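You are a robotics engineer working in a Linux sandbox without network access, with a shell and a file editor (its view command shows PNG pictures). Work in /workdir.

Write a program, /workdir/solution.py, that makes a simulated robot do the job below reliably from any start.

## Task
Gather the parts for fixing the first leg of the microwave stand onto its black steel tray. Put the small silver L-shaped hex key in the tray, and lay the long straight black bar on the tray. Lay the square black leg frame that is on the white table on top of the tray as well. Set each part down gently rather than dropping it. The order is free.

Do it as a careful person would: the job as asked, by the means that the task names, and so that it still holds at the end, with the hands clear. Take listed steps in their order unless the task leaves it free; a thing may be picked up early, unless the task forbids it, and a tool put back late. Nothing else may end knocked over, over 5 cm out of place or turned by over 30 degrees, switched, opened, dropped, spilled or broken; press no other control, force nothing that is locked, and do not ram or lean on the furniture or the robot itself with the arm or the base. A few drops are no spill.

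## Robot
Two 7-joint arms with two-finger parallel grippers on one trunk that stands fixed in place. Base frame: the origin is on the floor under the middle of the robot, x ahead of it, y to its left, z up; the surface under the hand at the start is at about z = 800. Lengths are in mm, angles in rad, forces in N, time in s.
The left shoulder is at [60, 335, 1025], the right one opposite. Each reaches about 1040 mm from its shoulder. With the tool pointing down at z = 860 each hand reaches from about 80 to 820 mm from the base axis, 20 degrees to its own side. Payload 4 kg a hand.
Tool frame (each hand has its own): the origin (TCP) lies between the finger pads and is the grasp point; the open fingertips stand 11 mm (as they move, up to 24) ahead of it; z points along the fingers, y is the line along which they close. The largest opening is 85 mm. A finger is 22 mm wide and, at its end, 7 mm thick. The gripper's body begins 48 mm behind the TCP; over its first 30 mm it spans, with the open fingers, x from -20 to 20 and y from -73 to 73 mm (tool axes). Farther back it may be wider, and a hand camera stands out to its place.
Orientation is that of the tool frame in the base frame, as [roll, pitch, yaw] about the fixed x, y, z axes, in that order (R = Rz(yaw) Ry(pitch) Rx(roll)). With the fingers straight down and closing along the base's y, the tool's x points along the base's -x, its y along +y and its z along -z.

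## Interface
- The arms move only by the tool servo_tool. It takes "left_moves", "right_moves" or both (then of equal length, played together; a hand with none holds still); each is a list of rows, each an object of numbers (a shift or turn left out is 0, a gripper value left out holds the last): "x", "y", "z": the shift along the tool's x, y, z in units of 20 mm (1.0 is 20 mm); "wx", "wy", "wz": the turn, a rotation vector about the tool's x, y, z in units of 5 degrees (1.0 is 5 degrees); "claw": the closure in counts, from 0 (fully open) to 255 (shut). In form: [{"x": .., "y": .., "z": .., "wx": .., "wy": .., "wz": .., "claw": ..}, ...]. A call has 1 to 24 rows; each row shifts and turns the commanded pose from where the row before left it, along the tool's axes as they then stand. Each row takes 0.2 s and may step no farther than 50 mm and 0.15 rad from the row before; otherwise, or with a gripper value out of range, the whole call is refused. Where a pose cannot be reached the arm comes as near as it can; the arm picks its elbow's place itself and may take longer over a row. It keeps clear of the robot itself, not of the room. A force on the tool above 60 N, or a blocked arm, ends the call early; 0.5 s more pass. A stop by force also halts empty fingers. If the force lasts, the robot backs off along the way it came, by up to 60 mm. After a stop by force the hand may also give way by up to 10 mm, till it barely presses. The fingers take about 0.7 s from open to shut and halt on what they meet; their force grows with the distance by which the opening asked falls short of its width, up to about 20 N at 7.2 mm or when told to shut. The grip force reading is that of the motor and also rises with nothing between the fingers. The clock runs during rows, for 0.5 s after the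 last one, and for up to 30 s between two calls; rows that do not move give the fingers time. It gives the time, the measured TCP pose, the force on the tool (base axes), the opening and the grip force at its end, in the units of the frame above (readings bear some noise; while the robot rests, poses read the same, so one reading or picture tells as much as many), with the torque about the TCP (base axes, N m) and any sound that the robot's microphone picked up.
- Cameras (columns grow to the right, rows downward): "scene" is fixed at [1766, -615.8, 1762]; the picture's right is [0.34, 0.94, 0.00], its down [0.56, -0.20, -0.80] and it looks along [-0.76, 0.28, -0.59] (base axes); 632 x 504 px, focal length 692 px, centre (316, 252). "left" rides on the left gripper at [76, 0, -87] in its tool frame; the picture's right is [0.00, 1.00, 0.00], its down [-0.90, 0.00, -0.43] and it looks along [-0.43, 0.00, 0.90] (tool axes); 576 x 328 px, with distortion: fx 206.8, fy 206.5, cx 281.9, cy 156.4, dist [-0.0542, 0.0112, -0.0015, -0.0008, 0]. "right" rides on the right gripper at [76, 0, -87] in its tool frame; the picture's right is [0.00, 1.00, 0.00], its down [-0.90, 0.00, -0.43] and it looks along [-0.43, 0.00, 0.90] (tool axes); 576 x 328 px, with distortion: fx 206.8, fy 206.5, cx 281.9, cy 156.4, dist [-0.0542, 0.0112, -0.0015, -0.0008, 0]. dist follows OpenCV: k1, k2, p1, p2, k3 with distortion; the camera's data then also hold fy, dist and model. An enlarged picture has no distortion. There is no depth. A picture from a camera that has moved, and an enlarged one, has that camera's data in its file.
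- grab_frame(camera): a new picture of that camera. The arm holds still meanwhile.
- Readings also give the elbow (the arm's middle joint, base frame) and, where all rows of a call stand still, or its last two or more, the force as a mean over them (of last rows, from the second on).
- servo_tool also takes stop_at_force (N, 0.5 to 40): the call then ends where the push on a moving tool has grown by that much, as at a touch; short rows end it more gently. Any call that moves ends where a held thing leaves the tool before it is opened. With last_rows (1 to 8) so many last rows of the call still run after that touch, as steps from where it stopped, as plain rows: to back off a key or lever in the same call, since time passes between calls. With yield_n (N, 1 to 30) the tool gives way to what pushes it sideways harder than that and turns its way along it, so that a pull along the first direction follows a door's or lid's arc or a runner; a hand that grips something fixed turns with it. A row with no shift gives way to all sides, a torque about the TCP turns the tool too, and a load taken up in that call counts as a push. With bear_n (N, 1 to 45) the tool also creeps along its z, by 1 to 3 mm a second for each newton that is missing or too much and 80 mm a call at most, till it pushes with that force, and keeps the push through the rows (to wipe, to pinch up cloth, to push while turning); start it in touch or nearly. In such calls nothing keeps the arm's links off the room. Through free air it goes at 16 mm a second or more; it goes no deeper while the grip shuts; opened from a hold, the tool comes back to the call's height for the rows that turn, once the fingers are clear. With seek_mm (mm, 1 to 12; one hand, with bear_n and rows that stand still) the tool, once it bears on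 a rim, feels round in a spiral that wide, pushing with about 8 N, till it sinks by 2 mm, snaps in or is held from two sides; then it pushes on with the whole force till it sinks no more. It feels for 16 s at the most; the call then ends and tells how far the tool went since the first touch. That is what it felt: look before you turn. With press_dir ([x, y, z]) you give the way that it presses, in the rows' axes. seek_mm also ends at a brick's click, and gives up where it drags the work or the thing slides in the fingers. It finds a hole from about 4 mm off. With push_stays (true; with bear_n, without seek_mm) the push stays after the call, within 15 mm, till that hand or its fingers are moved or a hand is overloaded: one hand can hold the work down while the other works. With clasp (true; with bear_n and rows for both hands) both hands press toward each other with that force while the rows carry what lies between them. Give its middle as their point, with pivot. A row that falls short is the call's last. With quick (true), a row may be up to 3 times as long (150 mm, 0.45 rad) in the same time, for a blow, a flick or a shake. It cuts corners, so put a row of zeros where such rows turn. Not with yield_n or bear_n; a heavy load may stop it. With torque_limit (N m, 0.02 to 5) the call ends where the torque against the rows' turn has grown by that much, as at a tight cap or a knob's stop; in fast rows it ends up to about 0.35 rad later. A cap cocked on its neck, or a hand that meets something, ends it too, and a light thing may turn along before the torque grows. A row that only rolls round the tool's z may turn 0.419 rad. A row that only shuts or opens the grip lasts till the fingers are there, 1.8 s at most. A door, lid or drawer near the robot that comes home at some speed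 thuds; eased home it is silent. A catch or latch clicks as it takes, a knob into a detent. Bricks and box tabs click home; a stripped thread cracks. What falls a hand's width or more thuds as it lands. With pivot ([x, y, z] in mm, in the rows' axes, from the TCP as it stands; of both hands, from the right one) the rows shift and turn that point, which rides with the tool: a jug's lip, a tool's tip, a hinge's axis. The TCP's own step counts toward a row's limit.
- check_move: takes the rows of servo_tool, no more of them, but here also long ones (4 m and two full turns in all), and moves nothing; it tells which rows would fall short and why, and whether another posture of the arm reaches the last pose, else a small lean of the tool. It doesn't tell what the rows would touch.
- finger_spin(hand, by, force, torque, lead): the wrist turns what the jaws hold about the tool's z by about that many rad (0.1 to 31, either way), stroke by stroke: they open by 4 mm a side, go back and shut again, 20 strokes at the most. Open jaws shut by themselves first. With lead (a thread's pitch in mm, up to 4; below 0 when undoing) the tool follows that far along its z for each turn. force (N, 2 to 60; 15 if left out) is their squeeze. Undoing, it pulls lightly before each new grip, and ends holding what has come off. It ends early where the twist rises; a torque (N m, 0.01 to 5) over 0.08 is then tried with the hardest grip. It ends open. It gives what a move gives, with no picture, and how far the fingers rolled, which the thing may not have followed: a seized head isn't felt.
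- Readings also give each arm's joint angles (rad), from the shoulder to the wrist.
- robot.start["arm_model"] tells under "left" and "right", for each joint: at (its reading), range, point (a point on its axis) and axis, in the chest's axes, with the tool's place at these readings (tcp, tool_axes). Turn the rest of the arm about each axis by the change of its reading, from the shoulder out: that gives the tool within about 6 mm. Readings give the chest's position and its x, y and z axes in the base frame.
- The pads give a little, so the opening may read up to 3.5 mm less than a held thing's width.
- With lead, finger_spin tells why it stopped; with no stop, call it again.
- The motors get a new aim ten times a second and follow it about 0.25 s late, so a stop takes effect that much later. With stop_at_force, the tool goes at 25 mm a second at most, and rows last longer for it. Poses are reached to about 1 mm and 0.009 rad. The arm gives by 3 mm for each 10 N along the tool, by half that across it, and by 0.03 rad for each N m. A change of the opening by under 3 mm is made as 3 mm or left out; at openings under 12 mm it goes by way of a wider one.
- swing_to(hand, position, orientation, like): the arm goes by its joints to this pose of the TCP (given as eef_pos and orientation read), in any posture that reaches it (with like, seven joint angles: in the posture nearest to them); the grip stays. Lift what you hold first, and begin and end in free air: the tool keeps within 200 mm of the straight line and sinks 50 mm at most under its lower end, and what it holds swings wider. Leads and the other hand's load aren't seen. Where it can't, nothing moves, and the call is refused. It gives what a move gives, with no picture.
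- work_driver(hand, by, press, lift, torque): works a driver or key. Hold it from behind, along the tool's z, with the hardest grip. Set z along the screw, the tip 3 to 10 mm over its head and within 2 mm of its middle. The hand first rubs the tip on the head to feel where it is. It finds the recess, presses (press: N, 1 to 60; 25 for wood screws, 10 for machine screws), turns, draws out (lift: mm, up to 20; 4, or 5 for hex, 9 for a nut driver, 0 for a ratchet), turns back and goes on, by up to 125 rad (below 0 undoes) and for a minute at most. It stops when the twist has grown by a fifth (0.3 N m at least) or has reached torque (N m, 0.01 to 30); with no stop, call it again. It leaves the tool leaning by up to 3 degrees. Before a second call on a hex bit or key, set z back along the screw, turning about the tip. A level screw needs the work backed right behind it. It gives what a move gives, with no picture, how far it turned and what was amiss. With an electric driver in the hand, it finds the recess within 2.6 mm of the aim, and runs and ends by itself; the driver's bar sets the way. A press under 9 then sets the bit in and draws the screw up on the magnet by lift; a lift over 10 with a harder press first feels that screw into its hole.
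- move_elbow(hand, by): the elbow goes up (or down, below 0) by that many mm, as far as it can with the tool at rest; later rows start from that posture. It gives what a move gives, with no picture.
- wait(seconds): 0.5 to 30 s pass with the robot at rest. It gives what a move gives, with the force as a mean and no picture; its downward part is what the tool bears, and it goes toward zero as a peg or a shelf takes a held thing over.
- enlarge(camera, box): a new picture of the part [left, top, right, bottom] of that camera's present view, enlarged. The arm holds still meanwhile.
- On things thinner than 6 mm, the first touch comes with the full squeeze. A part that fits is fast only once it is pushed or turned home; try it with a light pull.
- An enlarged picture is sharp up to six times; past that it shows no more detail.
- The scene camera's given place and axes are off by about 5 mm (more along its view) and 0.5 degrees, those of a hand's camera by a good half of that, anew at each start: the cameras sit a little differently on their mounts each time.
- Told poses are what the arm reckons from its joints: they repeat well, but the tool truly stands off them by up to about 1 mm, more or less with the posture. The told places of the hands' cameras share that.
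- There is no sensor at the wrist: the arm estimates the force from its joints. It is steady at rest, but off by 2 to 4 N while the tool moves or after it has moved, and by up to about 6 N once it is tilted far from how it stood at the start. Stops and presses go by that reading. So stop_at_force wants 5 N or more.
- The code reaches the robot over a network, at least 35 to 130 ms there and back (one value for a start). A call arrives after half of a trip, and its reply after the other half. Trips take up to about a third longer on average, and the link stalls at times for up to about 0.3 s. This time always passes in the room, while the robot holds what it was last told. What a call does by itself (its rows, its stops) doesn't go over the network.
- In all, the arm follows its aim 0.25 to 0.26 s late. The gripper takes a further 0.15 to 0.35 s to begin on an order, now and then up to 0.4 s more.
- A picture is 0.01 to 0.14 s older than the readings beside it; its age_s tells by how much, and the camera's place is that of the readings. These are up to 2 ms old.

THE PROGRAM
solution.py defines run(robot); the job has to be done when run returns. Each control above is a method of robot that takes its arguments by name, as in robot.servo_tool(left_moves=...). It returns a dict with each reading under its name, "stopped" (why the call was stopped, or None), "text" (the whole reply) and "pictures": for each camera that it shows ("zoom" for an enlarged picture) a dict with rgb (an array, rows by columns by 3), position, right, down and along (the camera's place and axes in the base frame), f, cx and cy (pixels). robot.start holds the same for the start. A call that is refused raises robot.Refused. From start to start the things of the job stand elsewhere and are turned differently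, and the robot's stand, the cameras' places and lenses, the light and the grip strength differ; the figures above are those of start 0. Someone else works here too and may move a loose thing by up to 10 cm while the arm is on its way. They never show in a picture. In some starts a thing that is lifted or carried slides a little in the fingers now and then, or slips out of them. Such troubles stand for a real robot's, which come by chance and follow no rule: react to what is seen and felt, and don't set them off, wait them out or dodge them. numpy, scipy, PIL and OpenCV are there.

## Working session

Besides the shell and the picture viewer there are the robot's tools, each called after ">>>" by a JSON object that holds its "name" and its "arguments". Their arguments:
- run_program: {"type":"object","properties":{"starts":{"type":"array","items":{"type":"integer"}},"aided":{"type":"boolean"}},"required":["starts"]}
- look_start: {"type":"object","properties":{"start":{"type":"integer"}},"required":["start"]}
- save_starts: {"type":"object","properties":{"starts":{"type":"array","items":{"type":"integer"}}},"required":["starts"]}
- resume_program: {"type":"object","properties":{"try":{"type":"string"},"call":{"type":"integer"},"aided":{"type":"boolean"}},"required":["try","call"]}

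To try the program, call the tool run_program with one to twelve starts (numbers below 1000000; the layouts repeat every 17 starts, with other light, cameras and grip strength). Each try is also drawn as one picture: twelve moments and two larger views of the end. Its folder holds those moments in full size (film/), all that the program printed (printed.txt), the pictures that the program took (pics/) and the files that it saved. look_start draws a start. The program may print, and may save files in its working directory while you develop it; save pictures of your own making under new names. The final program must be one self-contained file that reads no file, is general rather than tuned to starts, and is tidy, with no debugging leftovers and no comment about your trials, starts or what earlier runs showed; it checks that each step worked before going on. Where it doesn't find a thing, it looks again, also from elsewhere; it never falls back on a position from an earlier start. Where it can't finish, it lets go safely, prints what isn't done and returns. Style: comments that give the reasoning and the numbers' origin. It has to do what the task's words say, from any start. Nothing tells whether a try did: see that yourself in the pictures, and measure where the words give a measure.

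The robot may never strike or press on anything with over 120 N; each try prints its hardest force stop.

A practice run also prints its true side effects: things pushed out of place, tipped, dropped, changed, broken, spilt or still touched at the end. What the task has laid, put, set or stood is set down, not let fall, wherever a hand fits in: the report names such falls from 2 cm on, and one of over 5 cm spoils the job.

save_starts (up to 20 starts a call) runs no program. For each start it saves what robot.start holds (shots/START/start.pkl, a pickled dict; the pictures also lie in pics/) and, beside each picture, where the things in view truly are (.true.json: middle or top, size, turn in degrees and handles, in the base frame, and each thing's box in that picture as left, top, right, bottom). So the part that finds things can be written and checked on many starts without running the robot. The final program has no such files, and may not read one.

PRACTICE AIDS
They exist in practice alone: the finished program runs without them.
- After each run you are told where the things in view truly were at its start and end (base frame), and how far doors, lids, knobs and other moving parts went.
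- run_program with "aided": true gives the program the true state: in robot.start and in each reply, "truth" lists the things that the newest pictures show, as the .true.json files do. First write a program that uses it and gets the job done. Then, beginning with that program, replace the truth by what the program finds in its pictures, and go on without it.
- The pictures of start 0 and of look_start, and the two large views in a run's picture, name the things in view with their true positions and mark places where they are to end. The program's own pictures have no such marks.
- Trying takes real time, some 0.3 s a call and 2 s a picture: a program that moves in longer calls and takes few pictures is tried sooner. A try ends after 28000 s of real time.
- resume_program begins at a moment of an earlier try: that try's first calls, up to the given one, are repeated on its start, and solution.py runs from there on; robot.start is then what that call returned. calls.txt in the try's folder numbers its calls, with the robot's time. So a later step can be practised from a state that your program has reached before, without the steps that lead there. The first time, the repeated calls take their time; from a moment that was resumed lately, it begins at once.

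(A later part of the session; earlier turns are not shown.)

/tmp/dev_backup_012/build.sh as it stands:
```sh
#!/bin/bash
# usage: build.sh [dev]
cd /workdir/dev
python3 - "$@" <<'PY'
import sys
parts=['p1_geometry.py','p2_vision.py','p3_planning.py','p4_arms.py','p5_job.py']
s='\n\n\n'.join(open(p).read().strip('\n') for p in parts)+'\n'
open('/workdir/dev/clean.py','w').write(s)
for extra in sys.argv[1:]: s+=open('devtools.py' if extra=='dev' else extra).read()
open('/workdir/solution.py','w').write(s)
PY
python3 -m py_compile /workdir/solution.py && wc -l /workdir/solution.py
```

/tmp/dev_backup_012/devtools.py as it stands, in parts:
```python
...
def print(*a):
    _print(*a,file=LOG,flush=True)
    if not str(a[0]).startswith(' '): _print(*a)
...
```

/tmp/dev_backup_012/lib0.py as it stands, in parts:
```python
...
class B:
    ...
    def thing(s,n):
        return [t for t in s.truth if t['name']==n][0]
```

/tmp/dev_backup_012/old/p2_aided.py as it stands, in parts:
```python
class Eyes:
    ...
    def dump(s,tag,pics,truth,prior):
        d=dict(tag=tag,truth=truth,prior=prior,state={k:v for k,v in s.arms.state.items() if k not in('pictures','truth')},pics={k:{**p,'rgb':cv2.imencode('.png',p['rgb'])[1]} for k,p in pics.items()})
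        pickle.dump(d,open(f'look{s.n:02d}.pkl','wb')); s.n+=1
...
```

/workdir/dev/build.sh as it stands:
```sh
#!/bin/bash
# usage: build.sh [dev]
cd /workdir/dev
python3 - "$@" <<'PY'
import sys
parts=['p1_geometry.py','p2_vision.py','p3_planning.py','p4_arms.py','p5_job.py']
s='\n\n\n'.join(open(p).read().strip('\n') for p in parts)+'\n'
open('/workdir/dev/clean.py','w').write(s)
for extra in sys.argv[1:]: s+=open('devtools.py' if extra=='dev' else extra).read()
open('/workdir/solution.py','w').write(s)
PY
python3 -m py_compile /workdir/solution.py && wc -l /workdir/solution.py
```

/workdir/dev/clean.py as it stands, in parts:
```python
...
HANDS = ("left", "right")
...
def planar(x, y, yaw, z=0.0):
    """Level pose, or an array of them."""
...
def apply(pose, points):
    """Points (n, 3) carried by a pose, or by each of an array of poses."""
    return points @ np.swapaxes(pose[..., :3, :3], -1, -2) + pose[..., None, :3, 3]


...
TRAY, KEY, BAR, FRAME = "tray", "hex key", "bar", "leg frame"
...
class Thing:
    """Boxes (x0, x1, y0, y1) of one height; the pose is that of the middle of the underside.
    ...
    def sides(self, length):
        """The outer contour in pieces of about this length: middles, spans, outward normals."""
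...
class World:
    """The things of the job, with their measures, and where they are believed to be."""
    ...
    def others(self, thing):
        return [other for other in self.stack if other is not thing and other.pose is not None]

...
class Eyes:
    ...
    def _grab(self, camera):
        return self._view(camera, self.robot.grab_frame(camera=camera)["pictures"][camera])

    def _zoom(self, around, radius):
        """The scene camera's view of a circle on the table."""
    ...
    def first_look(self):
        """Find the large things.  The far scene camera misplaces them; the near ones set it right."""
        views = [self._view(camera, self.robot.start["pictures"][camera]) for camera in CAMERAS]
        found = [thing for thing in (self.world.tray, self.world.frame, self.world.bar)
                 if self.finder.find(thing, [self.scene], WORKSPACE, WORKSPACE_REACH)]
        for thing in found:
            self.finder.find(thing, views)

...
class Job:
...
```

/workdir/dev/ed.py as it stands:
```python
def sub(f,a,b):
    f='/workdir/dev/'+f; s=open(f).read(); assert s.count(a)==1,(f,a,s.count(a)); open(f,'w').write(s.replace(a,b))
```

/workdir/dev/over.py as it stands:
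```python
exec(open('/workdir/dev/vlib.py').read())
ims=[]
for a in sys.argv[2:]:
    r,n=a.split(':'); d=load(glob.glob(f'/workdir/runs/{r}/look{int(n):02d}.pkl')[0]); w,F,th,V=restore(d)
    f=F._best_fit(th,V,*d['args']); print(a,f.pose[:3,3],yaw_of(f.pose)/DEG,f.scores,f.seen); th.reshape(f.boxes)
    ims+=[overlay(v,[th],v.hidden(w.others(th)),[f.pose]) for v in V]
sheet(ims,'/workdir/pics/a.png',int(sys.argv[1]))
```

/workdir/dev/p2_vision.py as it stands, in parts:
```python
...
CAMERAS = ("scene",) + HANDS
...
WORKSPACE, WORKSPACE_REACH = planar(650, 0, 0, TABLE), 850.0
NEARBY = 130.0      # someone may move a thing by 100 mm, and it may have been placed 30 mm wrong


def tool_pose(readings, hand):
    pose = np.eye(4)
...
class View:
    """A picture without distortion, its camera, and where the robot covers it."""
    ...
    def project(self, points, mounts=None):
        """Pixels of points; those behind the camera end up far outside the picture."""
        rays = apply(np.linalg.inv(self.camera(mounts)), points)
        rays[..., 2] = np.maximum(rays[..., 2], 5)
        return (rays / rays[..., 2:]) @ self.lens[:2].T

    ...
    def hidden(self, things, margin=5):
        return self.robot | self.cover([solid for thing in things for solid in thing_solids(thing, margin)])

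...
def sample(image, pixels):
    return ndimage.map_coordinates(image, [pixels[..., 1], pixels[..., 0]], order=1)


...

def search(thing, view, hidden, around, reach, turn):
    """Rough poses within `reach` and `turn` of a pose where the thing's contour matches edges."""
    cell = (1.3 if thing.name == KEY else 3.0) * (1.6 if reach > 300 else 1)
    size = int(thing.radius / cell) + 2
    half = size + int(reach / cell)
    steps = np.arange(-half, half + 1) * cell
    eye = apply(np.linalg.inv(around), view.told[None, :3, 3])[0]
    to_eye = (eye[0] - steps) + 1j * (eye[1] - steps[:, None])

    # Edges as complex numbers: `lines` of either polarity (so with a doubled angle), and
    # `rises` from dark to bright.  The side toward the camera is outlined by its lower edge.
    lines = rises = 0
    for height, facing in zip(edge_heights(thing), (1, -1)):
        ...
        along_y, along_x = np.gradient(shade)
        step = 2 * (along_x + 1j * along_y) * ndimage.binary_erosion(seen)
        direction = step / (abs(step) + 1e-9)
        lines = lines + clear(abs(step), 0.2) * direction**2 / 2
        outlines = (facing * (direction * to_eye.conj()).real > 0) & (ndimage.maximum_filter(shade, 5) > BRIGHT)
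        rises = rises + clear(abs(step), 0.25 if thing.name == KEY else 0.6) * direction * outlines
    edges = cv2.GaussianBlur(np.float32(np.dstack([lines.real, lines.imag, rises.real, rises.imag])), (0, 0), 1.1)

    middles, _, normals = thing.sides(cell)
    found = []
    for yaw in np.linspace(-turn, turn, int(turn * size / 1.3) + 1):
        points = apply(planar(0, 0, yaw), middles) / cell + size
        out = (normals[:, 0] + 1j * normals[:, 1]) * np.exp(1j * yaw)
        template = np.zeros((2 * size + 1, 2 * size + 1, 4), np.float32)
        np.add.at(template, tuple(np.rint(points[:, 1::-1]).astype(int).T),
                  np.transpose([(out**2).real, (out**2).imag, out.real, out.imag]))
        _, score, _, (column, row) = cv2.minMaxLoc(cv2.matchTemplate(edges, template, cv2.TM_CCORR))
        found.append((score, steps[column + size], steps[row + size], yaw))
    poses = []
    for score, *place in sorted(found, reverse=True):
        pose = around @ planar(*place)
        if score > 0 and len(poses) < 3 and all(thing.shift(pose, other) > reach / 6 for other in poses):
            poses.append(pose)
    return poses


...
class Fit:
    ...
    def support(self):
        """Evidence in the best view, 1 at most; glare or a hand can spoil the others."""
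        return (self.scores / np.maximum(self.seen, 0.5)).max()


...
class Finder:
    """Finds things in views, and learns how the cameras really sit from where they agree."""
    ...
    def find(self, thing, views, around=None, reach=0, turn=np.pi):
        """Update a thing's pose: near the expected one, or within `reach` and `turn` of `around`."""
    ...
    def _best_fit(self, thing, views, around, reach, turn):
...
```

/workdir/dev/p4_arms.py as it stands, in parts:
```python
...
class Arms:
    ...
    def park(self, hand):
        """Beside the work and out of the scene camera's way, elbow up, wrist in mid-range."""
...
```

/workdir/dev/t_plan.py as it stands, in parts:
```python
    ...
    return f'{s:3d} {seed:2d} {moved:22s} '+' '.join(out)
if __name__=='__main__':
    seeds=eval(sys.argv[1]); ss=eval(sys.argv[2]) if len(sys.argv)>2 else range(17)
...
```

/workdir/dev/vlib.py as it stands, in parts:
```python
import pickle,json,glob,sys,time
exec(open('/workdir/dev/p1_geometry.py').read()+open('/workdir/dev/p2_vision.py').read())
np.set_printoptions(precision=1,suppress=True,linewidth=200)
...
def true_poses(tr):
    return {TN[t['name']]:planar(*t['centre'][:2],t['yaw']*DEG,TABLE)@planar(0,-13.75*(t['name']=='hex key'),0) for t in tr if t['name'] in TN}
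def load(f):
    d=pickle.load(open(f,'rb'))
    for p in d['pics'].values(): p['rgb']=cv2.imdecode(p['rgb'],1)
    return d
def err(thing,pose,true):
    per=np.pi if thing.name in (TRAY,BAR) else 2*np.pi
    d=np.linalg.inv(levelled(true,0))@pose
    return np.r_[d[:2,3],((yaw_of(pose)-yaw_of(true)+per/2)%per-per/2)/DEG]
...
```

```bash
cd /workdir; head -32 runs/015_start4/log.txt | cut -c1-170; echo; grep -B4 -A4 NOTSEEN runs/015_start7/log.txt | cut -c1-150;  echo; grep -B3 -A4 NOTSEEN runs/015_start14/log.txt | cut -c1-150
```

```text
  see 0 tray s 850 [395.6 103.8 800. ] yaw 90.8 tilt 0.0 asp 0 shift -1 sup 0.86 0.91/1.05 4.4s
  see 1 leg frame s 850 [ 810.3 -439.8  800. ] yaw 159.2 tilt 0.0 asp 0 shift -1 sup 0.89 0.91/1.01 3.6s
  see 2 bar s 850 [772.9 288.5 800. ] yaw 69.4 tilt 0.0 asp 0 shift -1 sup 0.84 0.84/1.00 3.2s
  see 3 tray slr 0 [388.7 114.4 800. ] yaw 90.3 tilt 0.0 asp 0 shift 15 sup 0.92 0.95/1.12 0.47/0.52 0.39/0.45 0.1s
  see 4 leg frame slr 0 [ 796.  -440.3  800. ] yaw 158.9 tilt 0.0 asp 0 shift 16 sup 0.89 0.90/1.01 0.12/0.18 0.29/0.41 0.1s
  see 5 bar slr 0 [765.3 296.2 800. ] yaw 69.1 tilt 0.0 asp 0 shift 12 sup 0.84 0.84/1.00 0.52/0.65 0.01/0.03 0.1s
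  see 6 tray s 130 [388.8 114.4 800. ] yaw 90.4 tilt 0.0 asp 0 shift 1 sup 0.80 1.02/1.28 0.7s
  see 7 leg frame s 130 [ 796.5 -438.   800. ] yaw 159.0 tilt 0.0 asp 0 shift 3 sup 0.86 0.87/1.01 0.7s
  see 8 bar s 130 [765.2 296.2 800. ] yaw 69.0 tilt 0.0 asp 0 shift 0 sup 0.65 0.65/1.00 0.4s
  see 9 hex key s 130 [1449.9   -9.3  800. ] yaw 90.0 tilt 0.0 asp 1 shift -1 sup 0.81 0.61/0.75 3.3s
NOPLAN hex key
 PLAN bar carry [388.8 114.4 802. ] yaw 55.4 tilt 0.0 l at [-4.  0.] tilt 12 lean 0 open 45.0
    46.5 l 4 [299.8, 560.0, 1079.7] F [1.2, -3.0, 0.8] T [0.35, 0.0, -0.01] gap 45.1 0.1 q [-0.8  0.1  0.   1.7  0.   1.4  0.1] 
    49.9 l 14 [744.7, 295.8, 947.6] F [-1.3, -1.6, 0.0] T [0.21, -0.22, 0.23] gap 45.1 0.2 q [ 0.1  1.  -0.   0.6  0.2  1.5 -1.4] 
  see 10 bar sl 130 [765.6 295.8 800. ] yaw 69.0 tilt 0.0 asp 0 shift 1 sup 0.74 0.58/0.80 0.44/0.60 1.0s
    53.0 l 7 [765.0, 292.0, 868.5] F [0.5, -2.2, 0.2] T [0.29, 0.06, 0.17] gap 45.1 0.0 q [ 0.1  1.1 -0.   0.6  0.2  1.4 -1.4] 
    55.2 l 8 [764.8, 292.6, 831.8] F [-0.2, -1.3, -0.6] T [0.15, 0.08, 0.11] gap 45.1 0.1 q [ 0.1  1.1 -0.1  0.6  0.3  1.3 -1.4] {'stop_at_force': 10}
  see 11 bar sl 130 [765.4 296.  800. ] yaw 68.9 tilt 0.0 asp 0 shift 0 sup 0.78 0.40/0.52 0.21/0.28 1.0s
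    58.7 l 9 [764.7, 292.0, 828.2] F [-0.2, -1.0, -1.6] T [0.08, 0.02, 0.1] gap 45.1 0.0 q [ 0.1  1.1 -0.1  0.7  0.3  1.3 -1.4] 
    60.6 l 4 [764.9, 291.9, 828.5] F [-0.3, -1.7, -0.1] T [0.19, 0.05, 0.1] gap 18.9 22.6 q [ 0.1  1.1 -0.1  0.6  0.3  1.3 -1.4] 
    63.2 l 10 [764.9, 292.5, 866.1] F [0.8, -1.9, -2.9] T [0.28, 0.08, 0.33] gap 18.9 22.7 q [ 0.1  1.1 -0.1  0.6  0.3  1.4 -1.4] 
    65.8 l 10 [685.0, 254.5, 866.5] F [1.6, -2.3, -2.1] T [0.16, 0.38, 0.19] gap 18.9 23.1 q [ 0.2  0.9 -0.1  1.1  0.3  1.1 -1.5] 
    67.7 l 4 [685.2, 254.8, 866.4] F [0.7, -3.9, 0.6] T [0.47, 0.1, 0.22] gap 26.7 0.1 q [ 0.2  0.9 -0.1  1.1  0.3  1.1 -1.5] 
    69.5 l 4 [685.1, 254.8, 866.4] F [0.7, -3.9, 0.6] T [0.48, 0.1, 0.22] gap 0.0 18.8 q [ 0.2  0.9 -0.1  1.1  0.3  1.1 -1.5] 
INJECT slip ('bar', True) left share 0.21 [686.6 257.8 838. ] yaw 66.1 tilt 0.0 gap 0.0
    71.5 l 4 [685.1, 254.8, 866.4] F [0.7, -3.8, 0.6] T [0.46, 0.1, 0.22] gap 45.1 0.0 q [ 0.2  0.9 -0.1  1.1  0.3  1.1 -1.5] 
    73.0 l 5 [685.1, 254.2, 922.0] F [-0.4, -1.2, -0.8] T [0.27, -0.05, 0.08] gap 45.1 0.1 q [ 0.2  0.8 -0.1  1.   0.3  1.3 -1.5] 
    74.0 l 2 [685.5, 253.8, 986.7] F [-0.5, -2.1, -1.8] T [0.13, -0.17, 0.01] gap 45.1 0.0 q [ 0.2  0.8 -0.1  0.9  0.2  1.4 -1.4] 
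  see 12 bar sl 130 [685.  259.  811.4] yaw 66.1 tilt 2.6 asp 0 shift 2 sup 0.80 0.49/0.61 0.41/0.62 1.1s
  see 13 tray s 130 [389.9 113.8 800. ] yaw 90.4 tilt 0.0 asp 0 shift 1 sup 0.83 0.96/1.15 0.7s
  see 14 leg frame s 130 [ 797.9 -438.1  800. ] yaw 158.9 tilt 0.0 asp 0 shift 2 sup 0.86 0.87/1.01 0.6s
  see 15 bar s 130 [684.7 259.  811.5] yaw 66.0 tilt 2.6 asp 0 shift 1 sup 0.77 0.66/0.86 0.6s

  see 10 hex key sl 130 [545.1 507.7 800. ] yaw -27.5 tilt 0.0 asp 0 shift 1 sup 0.69 0.15/0.37 0.69/1.00 6.8s
    58.6 l 7 [558.8, 501.0, 865.7] F [1.6, 2.0, -0.1] T [-0.36, 0.32, -0.06] gap 31.6 0.0 q [-0.3  0.9 -0.2  1.1  0.4  1.5  0.5] 
    60.7 l 8 [558.9, 500.9, 829.8] F [0.0, 2.4, 1.1] T [-0.43, -0.01, -0.1] gap 31.6 0.2 q [-0.3  1.  -0.2  1.1  0.4  1.4  0.5] {'stop_at_force': 10}
  see 11 hex key sl 130 [545.9 507.1 800. ] yaw -28.1 tilt 0.0 asp 0 shift 1 sup 0.29 -0.10/0.10 0.29/1.00 6.6s
NOTSEEN 11 hex key
    70.8 l 13 [558.7, 500.8, 825.8] F [-0.7, 1.9, 3.2] T [-0.23, -0.03, -0.04] gap 31.6 0.0 q [-0.3  1.  -0.2  1.1  0.4  1.4  0.5] 
    73.1 l 4 [559.7, 499.7, 826.5] F [-0.9, 0.2, 4.7] T [-0.22, -0.01, -0.27] gap 5.6 23.8 q [-0.3  1.  -0.2  1.1  0.4  1.4  0.5] 
    75.7 l 10 [558.8, 501.4, 864.4] F [-1.1, 1.2, -0.2] T [-0.17, -0.05, -0.14] gap 5.6 23.7 q [-0.3  0.9 -0.2  1.1  0.4  1.5  0.5] 
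    80.5 l 21 [458.4, 306.8, 864.5] F [0.1, 2.8, 0.7] T [-0.49, 0.05, -0.18] gap 5.6 23.3 q [-0.   0.7 -0.3  1.5  0.3  1.3  0.1] 
--
  see 17 hex key sr 130 [436.5 326.1 800. ] yaw -22.1 tilt 0.0 asp 0 shift 4 sup 0.48 0.35/0.73 0.19/0.42 6.9s
    122.5 r 7 [479.3, 325.2, 867.0] F [0.6, 1.7, 1.1] T [-0.26, 0.1, -0.03] gap 30.8 0.0 q [ 0.7  1.1 -0.8  0.9  0.8  0.9 -0.1] 
    124.7 r 8 [480.0, 325.6, 830.5] F [1.7, 1.0, 1.0] T [-0.21, 0.33, 0.06] gap 30.8 0.0 q [ 0.7  1.2 -0.8  0.9  0.8  0.9 -0.2] {'stop_at_force': 10}
  see 18 hex key sr 130 [435.9 318.7 800. ] yaw -16.1 tilt 0.0 asp 0 shift 12 sup 0.21 0.00/0.00 0.10/0.34 6.8s
NOTSEEN 18 hex key
    134.9 r 13 [478.8, 325.8, 826.1] F [1.5, 1.6, 4.4] T [-0.4, 0.23, -0.03] gap 30.8 0.0 q [ 0.7  1.2 -0.8  0.9  0.8  0.9 -0.2] 
    137.0 r 4 [478.9, 325.5, 827.0] F [0.9, 1.8, 6.7] T [-0.4, 0.23, 0.0] gap 5.6 23.9 q [ 0.7  1.2 -0.8  0.9  0.8  0.9 -0.2] 
    139.6 r 10 [479.1, 324.8, 864.4] F [1.6, 0.7, 0.6] T [-0.05, 0.18, 0.0] gap 5.6 23.9 q [ 0.7  1.1 -0.8  0.9  0.8  0.9 -0.1] 
    145.0 r 24 [563.7, 71.7, 864.9] F [1.3, 0.4, 3.6] T [-0.35, 0.34, 0.07] gap 5.6 23.8 q [ 0.1  1.  -0.9  1.4  0.7  0.7  0.1] 

  see 44 leg frame sr 130 [ 666.1 -476.   800. ] yaw 12.2 tilt 0.0 asp 0 shift 25 sup 0.46 0.40/0.99 0.23/0.40 1.5s
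  see 45 tray s 130 [442.6 -35.6 800. ] yaw 90.3 tilt 0.0 asp 0 shift 2 sup 0.83 1.03/1.23 0.7s
  see 46 leg frame s 130 [ 668.8 -478.2  800. ] yaw 9.0 tilt 0.0 asp 0 shift 19 sup 0.08 0.08/0.98 0.7s
NOTSEEN 46 leg frame
    323.9 r 9 [646.8, -471.5, 1079.6] F [-0.8, 1.1, 1.2] T [-0.07, 0.06, -0.02] gap 44.5 0.1 q [-0.3  0.8 -0.2  0.6  0.1  1.8 -0. ] 
  see 47 leg frame r 300 [ 672.2 -479.   800. ] yaw 9.4 tilt 0.0 asp 0 shift 20 sup 0.33 0.17/0.51 4.3s
NOTSEEN 47 leg frame
  see 48 leg frame s 850 [ 663.4 -477.6  800. ] yaw 12.3 tilt 0.0 asp 0 shift 3 sup 0.47 0.45/0.97 3.8s
  see 49 bar s 130 [461.1 -25.2 802. ] yaw -56.6 tilt 0.0 asp 0 shift 3 sup 0.87 1.25/1.44 0.4s
  see 50 hex key s 130 [340.8 -38.8 802. ] yaw -97.9 tilt 0.0 asp 1 shift 3 sup 0.95 1.41/1.49 3.1s
 PLAN leg frame draw [ 613.4 -277.6  815.1] yaw 12.3 tilt 3.2 r at [ 66. 188.] tilt 0 lean 0 open 45.0
```

```bash
cd /workdir/dev; python3 over.py 3 015_start4:9 015_start14:48 015_start14:46 015_start7:11 015_start4:0
```

```text
015_start4:9 [1449.9   -9.3  800. ] 89.95165238557189 [0.6] [0.7]
015_start14:48 [ 663.4 -477.6  800. ] 12.268095582154372 [0.5] [1.]
015_start14:46 [ 668.8 -478.2  800. ] 8.996841700691045 [0.1] [1.]
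015_start7:11 [545.9 507.1 800. ] -28.135648553233167 [-0.1  0.3] [0.1 1. ]
015_start4:0 [395.6 103.8 800. ] 90.77108732794929 [0.9] [1.]
```

View /workdir/pics/a.png

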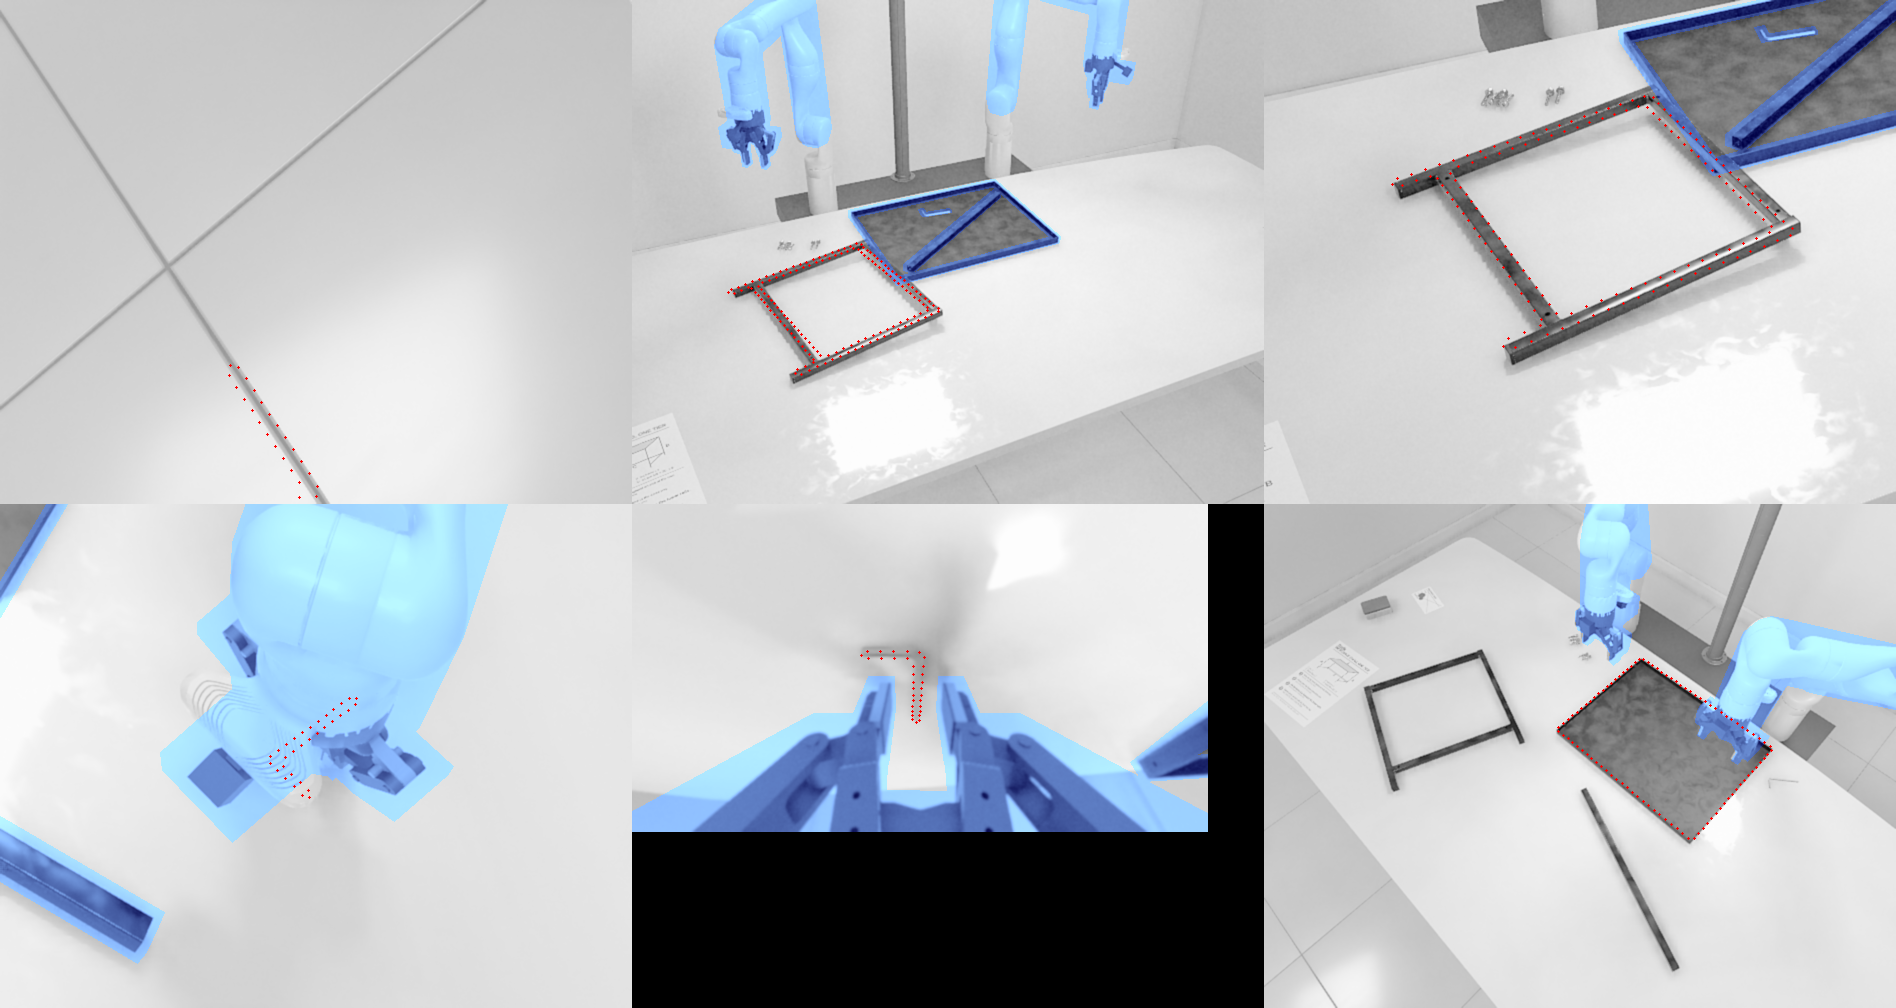

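>>> {"name": "save_starts", "arguments": {"starts": [200,201,202,203,204,205,206,207,208,209,210,211,212,213,214,215,216,217,218,219]}}

```text
shots/200: start.pkl, pics/000_scene.true.json, pics/000_right.true.json, pics/000_left.true.json
shots/201: start.pkl, pics/000_scene.true.json, pics/000_right.true.json, pics/000_left.true.json
shots/202: start.pkl, pics/000_scene.true.json, pics/000_right.true.json, pics/000_left.true.json
shots/203: start.pkl, pics/000_scene.true.json, pics/000_right.true.json, pics/000_left.true.json
shots/204: start.pkl, pics/000_scene.true.json, pics/000_right.true.json, pics/000_left.true.json
shots/205: start.pkl, pics/000_scene.true.json, pics/000_right.true.json, pics/000_left.true.json
shots/206: start.pkl, pics/000_scene.true.json, pics/000_right.true.json, pics/000_left.true.json
shots/207: start.pkl, pics/000_scene.true.json, pics/000_right.true.json, pics/000_left.true.json
shots/208: start.pkl, pics/000_scene.true.json, pics/000_right.true.json, pics/000_left.true.json
shots/209: start.pkl, pics/000_scene.true.json, pics/000_right.true.json, pics/000_left.true.json
shots/210: start.pkl, pics/000_scene.true.json, pics/000_right.true.json, pics/000_left.true.json
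shots/211: start.pkl, pics/000_scene.true.json, pics/000_right.true.json, pics/000_left.true.json
shots/212: start.pkl, pics/000_scene.true.json, pics/000_right.true.json, pics/000_left.true.json
shots/213: start.pkl, pics/000_scene.true.json, pics/000_right.true.json, pics/000_left.true.json
shots/214: start.pkl, pics/000_scene.true.json, pics/000_right.true.json, pics/000_left.true.json
shots/215: start.pkl, pics/000_scene.true.json, pics/000_right.true.json, pics/000_left.true.json
shots/216: start.pkl, pics/000_scene.true.json, pics/000_right.true.json, pics/000_left.true.json
shots/217: start.pkl, pics/000_scene.true.json, pics/000_right.true.json, pics/000_left.true.json
shots/218: start.pkl, pics/000_scene.true.json, pics/000_right.true.json, pics/000_left.true.json
shots/219: start.pkl, pics/000_scene.true.json, pics/000_right.true.json, pics/000_left.true.json
```

>>> {"name": "save_starts", "arguments": {"starts": [220,221,222,223,224,225,226,227,228,229,230,231,232,233,234,235,236,237,238,239]}}

```text
shots/220: start.pkl, pics/000_scene.true.json, pics/000_right.true.json, pics/000_left.true.json
shots/221: start.pkl, pics/000_scene.true.json, pics/000_right.true.json, pics/000_left.true.json
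shots/222: start.pkl, pics/000_scene.true.json, pics/000_right.true.json, pics/000_left.true.json
shots/223: start.pkl, pics/000_scene.true.json, pics/000_right.true.json, pics/000_left.true.json
shots/224: start.pkl, pics/000_scene.true.json, pics/000_right.true.json, pics/000_left.true.json
shots/225: start.pkl, pics/000_scene.true.json, pics/000_right.true.json, pics/000_left.true.json
shots/226: start.pkl, pics/000_scene.true.json, pics/000_right.true.json, pics/000_left.true.json
shots/227: start.pkl, pics/000_scene.true.json, pics/000_right.true.json, pics/000_left.true.json
shots/228: start.pkl, pics/000_scene.true.json, pics/000_right.true.json, pics/000_left.true.json
shots/229: start.pkl, pics/000_scene.true.json, pics/000_right.true.json, pics/000_left.true.json
shots/230: start.pkl, pics/000_scene.true.json, pics/000_right.true.json, pics/000_left.true.json
shots/231: start.pkl, pics/000_scene.true.json, pics/000_right.true.json, pics/000_left.true.json
shots/232: start.pkl, pics/000_scene.true.json, pics/000_right.true.json, pics/000_left.true.json
shots/233: start.pkl, pics/000_scene.true.json, pics/000_right.true.json, pics/000_left.true.json
shots/234: start.pkl, pics/000_scene.true.json, pics/000_right.true.json, pics/000_left.true.json
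shots/235: start.pkl, pics/000_scene.true.json, pics/000_right.true.json, pics/000_left.true.json
shots/236: start.pkl, pics/000_scene.true.json, pics/000_right.true.json, pics/000_left.true.json
shots/237: start.pkl, pics/000_scene.true.json, pics/000_right.true.json, pics/000_left.true.json
shots/238: start.pkl, pics/000_scene.true.json, pics/000_right.true.json, pics/000_left.true.json
shots/239: start.pkl, pics/000_scene.true.json, pics/000_right.true.json, pics/000_left.true.json
```

>>> {"name": "save_starts", "arguments": {"starts": [240,241,242,243,244,245,246,247,248,249,250,251,252,253,254,255,256,257,258,259]}}

```text
shots/240: start.pkl, pics/000_scene.true.json, pics/000_right.true.json, pics/000_left.true.json
shots/241: start.pkl, pics/000_scene.true.json, pics/000_right.true.json, pics/000_left.true.json
shots/242: start.pkl, pics/000_scene.true.json, pics/000_right.true.json, pics/000_left.true.json
shots/243: start.pkl, pics/000_scene.true.json, pics/000_right.true.json, pics/000_left.true.json
shots/244: start.pkl, pics/000_scene.true.json, pics/000_right.true.json, pics/000_left.true.json
shots/245: start.pkl, pics/000_scene.true.json, pics/000_right.true.json, pics/000_left.true.json
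shots/246: start.pkl, pics/000_scene.true.json, pics/000_right.true.json, pics/000_left.true.json
shots/247: start.pkl, pics/000_scene.true.json, pics/000_right.true.json, pics/000_left.true.json
shots/248: start.pkl, pics/000_scene.true.json, pics/000_right.true.json, pics/000_left.true.json
shots/249: start.pkl, pics/000_scene.true.json, pics/000_right.true.json, pics/000_left.true.json
shots/250: start.pkl, pics/000_scene.true.json, pics/000_right.true.json, pics/000_left.true.json
shots/251: start.pkl, pics/000_scene.true.json, pics/000_right.true.json, pics/000_left.true.json
shots/252: start.pkl, pics/000_scene.true.json, pics/000_right.true.json, pics/000_left.true.json
shots/253: start.pkl, pics/000_scene.true.json, pics/000_right.true.json, pics/000_left.true.json
shots/254: start.pkl, pics/000_scene.true.json, pics/000_right.true.json, pics/000_left.true.json
shots/255: start.pkl, pics/000_scene.true.json, pics/000_right.true.json, pics/000_left.true.json
shots/256: start.pkl, pics/000_scene.true.json, pics/000_right.true.json, pics/000_left.true.json
shots/257: start.pkl, pics/000_scene.true.json, pics/000_right.true.json, pics/000_left.true.json
shots/258: start.pkl, pics/000_scene.true.json, pics/000_right.true.json, pics/000_left.true.json
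shots/259: start.pkl, pics/000_scene.true.json, pics/000_right.true.json, pics/000_left.true.json
```

>>> {"name": "save_starts", "arguments": {"starts": [260,261,262,263,264,265,266,267,268,269,270,271,272,273,274,275,276,277,278,279]}}

```text
shots/260: start.pkl, pics/000_scene.true.json, pics/000_right.true.json, pics/000_left.true.json
shots/261: start.pkl, pics/000_scene.true.json, pics/000_right.true.json, pics/000_left.true.json
shots/262: start.pkl, pics/000_scene.true.json, pics/000_right.true.json, pics/000_left.true.json
shots/263: start.pkl, pics/000_scene.true.json, pics/000_right.true.json, pics/000_left.true.json
shots/264: start.pkl, pics/000_scene.true.json, pics/000_right.true.json, pics/000_left.true.json
shots/265: start.pkl, pics/000_scene.true.json, pics/000_right.true.json, pics/000_left.true.json
shots/266: start.pkl, pics/000_scene.true.json, pics/000_right.true.json, pics/000_left.true.json
shots/267: start.pkl, pics/000_scene.true.json, pics/000_right.true.json, pics/000_left.true.json
shots/268: start.pkl, pics/000_scene.true.json, pics/000_right.true.json, pics/000_left.true.json
shots/269: start.pkl, pics/000_scene.true.json, pics/000_right.true.json, pics/000_left.true.json
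shots/270: start.pkl, pics/000_scene.true.json, pics/000_right.true.json, pics/000_left.true.json
shots/271: start.pkl, pics/000_scene.true.json, pics/000_right.true.json, pics/000_left.true.json
shots/272: start.pkl, pics/000_scene.true.json, pics/000_right.true.json, pics/000_left.true.json
shots/273: start.pkl, pics/000_scene.true.json, pics/000_right.true.json, pics/000_left.true.json
shots/274: start.pkl, pics/000_scene.true.json, pics/000_right.true.json, pics/000_left.true.json
shots/275: start.pkl, pics/000_scene.true.json, pics/000_right.true.json, pics/000_left.true.json
shots/276: start.pkl, pics/000_scene.true.json, pics/000_right.true.json, pics/000_left.true.json
shots/277: start.pkl, pics/000_scene.true.json, pics/000_right.true.json, pics/000_left.true.json
shots/278: start.pkl, pics/000_scene.true.json, pics/000_right.true.json, pics/000_left.true.json
shots/279: start.pkl, pics/000_scene.true.json, pics/000_right.true.json, pics/000_left.true.json
```

```bash
cd /workdir/dev; cat t_key.py; ls /workdir/shots | wc -l; df -h /workdir | tail -1
```

```text
exec(open('/workdir/dev/vlib.py').read())
for s in sys.argv[1:]:
    d=pickle.load(open(f'/workdir/shots/{s}/start.pkl','rb'))
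    T=true_poses(json.load(open(f'/workdir/shots/{int(s)%17}/pics/000_scene.true.json'))['things'])
    w=World(); F=Finder(w); F.mounts[:],F.covariance,P=pickle.load(open(f'/workdir/cache/{s}.pkl','rb'))
    for n in P: getattr(w,n).pose=P[n]
    v=View('scene',d['pictures']['scene'],d,F.mounts); t0=time.time(); o=[]
    for asp in w.key.aspects[:2]:
        w.key.reshape(asp)
        ps=search(w.key,v,v.hidden(w.others(w.key)),WORKSPACE,850,np.pi)
        o.append(['KEY' if np.linalg.norm(p[:2,3]-T['key'][:2,3])<60 else p[:2,3].round().tolist() for p in ps])
    print(s,o,'%.0fs'%(time.time()-t0),flush=True)
114
/dev/vda        252G  4.2G   77G   6% /
```

```bash
cd /workdir/dev; cat > t_first.py <<'PY'
exec(open('/workdir/dev/vlib.py').read())
from multiprocessing import Pool
import os
def truth(s):
    T={}
    for k in (int(s)%17,s):
        for f in glob.glob(f'/workdir/shots/{k}/pics/*.true.json'): T.update(true_poses(json.load(open(f))['things']))
    return T
def one(s):
    d=pickle.load(open(f'/workdir/shots/{s}/start.pkl','rb')); T=truth(s)
    w=World(); F=Finder(w); V=[View(c,d['pictures'][c],d,F.mounts) for c in CAMERAS]; sup=[]
    old=F._best_fit
    def bf(*a): f=old(*a); sup.append(f.support()); return f
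    F._best_fit=bf
    found=[t for t in (w.tray,w.frame,w.bar) if F.find(t,V[:1],WORKSPACE,WORKSPACE_REACH)]
    for t in found: F.find(t,V)
    pickle.dump((F.mounts,F.covariance,{n:getattr(w,n).pose for n in ('tray','frame','bar')}),open(f'/workdir/cache/{s}.pkl','wb'))
    E=[np.linalg.norm(err(getattr(w,n),getattr(w,n).pose,T[n])*[1,1,4]) if getattr(w,n).pose is not None else 999 for n in ('tray','frame','bar')]
    return f"{s} err {np.array(E)} sup {np.round(sup,2).tolist()} {'BAD' if max(E)>12 or min(sup)<0.55 else ''}"
if __name__=='__main__':
    with Pool(2) as p:
        for r in p.imap(one,eval(sys.argv[1])): print(r,flush=True)
PY
OMP_NUM_THREADS=1 timeout 570 python3 t_first.py 'range(200,280)' > /tmp/first.txt; wc -l /tmp/first.txt; grep BAD /tmp/first.txt; head -5 /tmp/first.txt
```

```text
77 /tmp/first.txt
216 err [3.9 3.4 3.8] sup [0.91, 0.8, 0.52, 0.93, 0.8, 0.61] BAD
271 err [3.  2.3 2.2] sup [0.85, 0.86, 0.53, 0.94, 0.85, 0.69] BAD
276 err [3.  2.9 3.3] sup [0.86, 0.84, 0.49, 0.92, 0.83, 0.84] BAD
200 err [6.7 5.1 5.4] sup [0.83, 0.68, 0.86, 0.84, 0.7, 0.86] 
201 err [2.3 2.1 1.9] sup [0.88, 0.85, 0.74, 0.92, 0.85, 0.82] 
202 err [2.2 4.9 3.8] sup [0.84, 0.75, 0.84, 0.88, 0.75, 0.84] 
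203 err [4.3 2.  2.2] sup [0.89, 0.83, 0.74, 0.95, 0.82, 0.73] 
204 err [2.9 5.2 3.6] sup [0.87, 0.86, 0.83, 0.87, 0.85, 0.83] 
```

```bash
cd /workdir/dev; OMP_NUM_THREADS=1 python3 t_first.py 'range(277,280)'; python3 - <<'PY'
from ed import sub
sub('p2_vision.py','''NEARBY = 130.0      # someone may move a thing by 100 mm, and it may have been placed 30 mm wrong
''','''NEARBY = 130.0      # someone may move a thing by 100 mm, and it may have been placed 30 mm wrong
# A joint in the floor or the edge of a sheet looks like the key, but runs on past its ends.
RUN_ON = Thing(KEY, 5, [(-90, -50, -2.75, 2.75), (50, 90, -2.75, 2.75)])
''')
sub('p2_vision.py','''    middles, _, normals = thing.sides(cell)
    found = []
    for yaw in np.linspace(-turn, turn, int(turn * size / 1.3) + 1):
        points = apply(planar(0, 0, yaw), middles) / cell + size
        out = (normals[:, 0] + 1j * normals[:, 1]) * np.exp(1j * yaw)
        template = np.zeros((2 * size + 1, 2 * size + 1, 4), np.float32)
        np.add.at(template, tuple(np.rint(points[:, 1::-1]).astype(int).T),
                  np.transpose([(out**2).real, (out**2).imag, out.real, out.imag]))
''','''    sides = [shape.sides(cell) for shape in shapes]
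    found = []
    for yaw in np.linspace(-turn, turn, int(turn * thing.radius / cell / 1.2) + 1):
        template = np.zeros((2 * size + 1, 2 * size + 1, 4), np.float32)
        for (middles, _, normals), sign in zip(sides, (1, -1)):
            points = apply(planar(0, 0, yaw), middles) / cell + size
            out = (normals[:, 0] + 1j * normals[:, 1]) * np.exp(1j * yaw)
            np.add.at(template, tuple(np.rint(points[:, 1::-1]).astype(int).T),
                      sign * np.transpose([(out**2).real, (out**2).imag, out.real, out.imag]))
''')
sub('p2_vision.py','''    size = int(thing.radius / cell) + 2
''','''    shapes = [thing, RUN_ON] if thing.name == KEY and not thing.found else [thing]
    size = int(shapes[-1].radius / cell) + 2
''')
PY
cat > t_key.py <<'PY'
exec(open('/workdir/dev/t_first.py').read().split('def one')[0])
def one(s):
    d=pickle.load(open(f'/workdir/shots/{s}/start.pkl','rb')); T=truth(s)
    w=World(); F=Finder(w); F.mounts[:],F.covariance,P=pickle.load(open(f'/workdir/cache/{s}.pkl','rb'))
    for n in P: getattr(w,n).pose=P[n]
    v=View('scene',d['pictures']['scene'],d,F.mounts); t0=time.time(); o=[]; m=v.hidden(w.others(w.key))
    hid=sample(1.0*m,v.project(apply(T['key'],w.key.spine))).mean()
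    for found in (True,False):
        w.key.found=found
        ps=search(w.key,v,m,WORKSPACE,850,np.pi)
        o.append(['KEY' if np.linalg.norm(p[:2,3]-T['key'][:2,3])<60 else p[:2,3].round().astype(int).tolist() for p in ps])
    return f'{s} hid {hid:.1f} {o} {time.time()-t0:.0f}s'
if __name__=='__main__':
    with Pool(2) as p:
        for r in p.imap(one,eval(sys.argv[1])): print(r,flush=True)
PY
OMP_NUM_THREADS=1 timeout 540 python3 t_key.py '[4,*range(200,280)]' > /tmp/key.txt; wc -l /tmp/key.txt; grep -v "\[\['KEY'.*\], \['KEY'" /tmp/key.txt
```

```text
277 err [3.3 6.5 4.6] sup [0.84, 0.82, 0.86, 0.88, 0.78, 0.86] 
278 err [3.8 2.6 2.8] sup [0.88, 0.88, 0.82, 0.88, 0.88, 0.81] 
279 err [6.3 2.6 6.1] sup [0.89, 0.83, 0.88, 0.88, 0.82, 0.87] 
48 /tmp/key.txt
4 hid 0.0 [[[1451, -8], 'KEY', [1, 272]], ['KEY', [1451, -17], [1, 272]]] 26s
208 hid 0.1 [[[1380, -607], 'KEY', [-151, 58]], [[1380, -605], 'KEY', [941, -813]]] 23s
210 hid 0.0 [[[-122, 21], 'KEY', [-194, 69]], ['KEY', [931, -824], [1420, -374]]] 15s
235 hid 0.0 [[[53, -391], [309, -528], [1305, -393]], [[309, -528], [53, -391], 'KEY']] 16s
```

```bash
cd /workdir/dev; python3 - <<'PY'
from ed import sub
sub('p2_vision.py','if score > 0 and len(poses) < 3 and all','if score > 0 and len(poses) < count and all')
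sub('p2_vision.py','def search(thing, view, hidden, around, reach, turn):','def search(thing, view, hidden, around, reach, turn, count=3):')
PY
cat > x_cands.py <<'PY'

def run(robot):
    job=Job(robot); e=job.eyes; w=job.world; e.first_look()
    for h in HANDS: job.arms.park(h)
    scene=e._grab('scene'); key=w.key
    for pose in search(key,scene,scene.hidden(w.others(key)),WORKSPACE,WORKSPACE_REACH,np.pi,6):
        f=e.finder._best_fit(key,[e._zoom(pose,key.radius+NEARBY)],pose,NEARBY,np.pi)
        if f: print('cand',f.pose[:2,3].round(),len(f.boxes),'%.2f'%f.support(),f.seen)
PY
./build.sh dev x_cands.py; (OMP_NUM_THREADS=1 nohup python3 t_key.py 'range(247,280)' > /tmp/key2.txt 2>&1 &)
```

```text
1256 /workdir/solution.py
```

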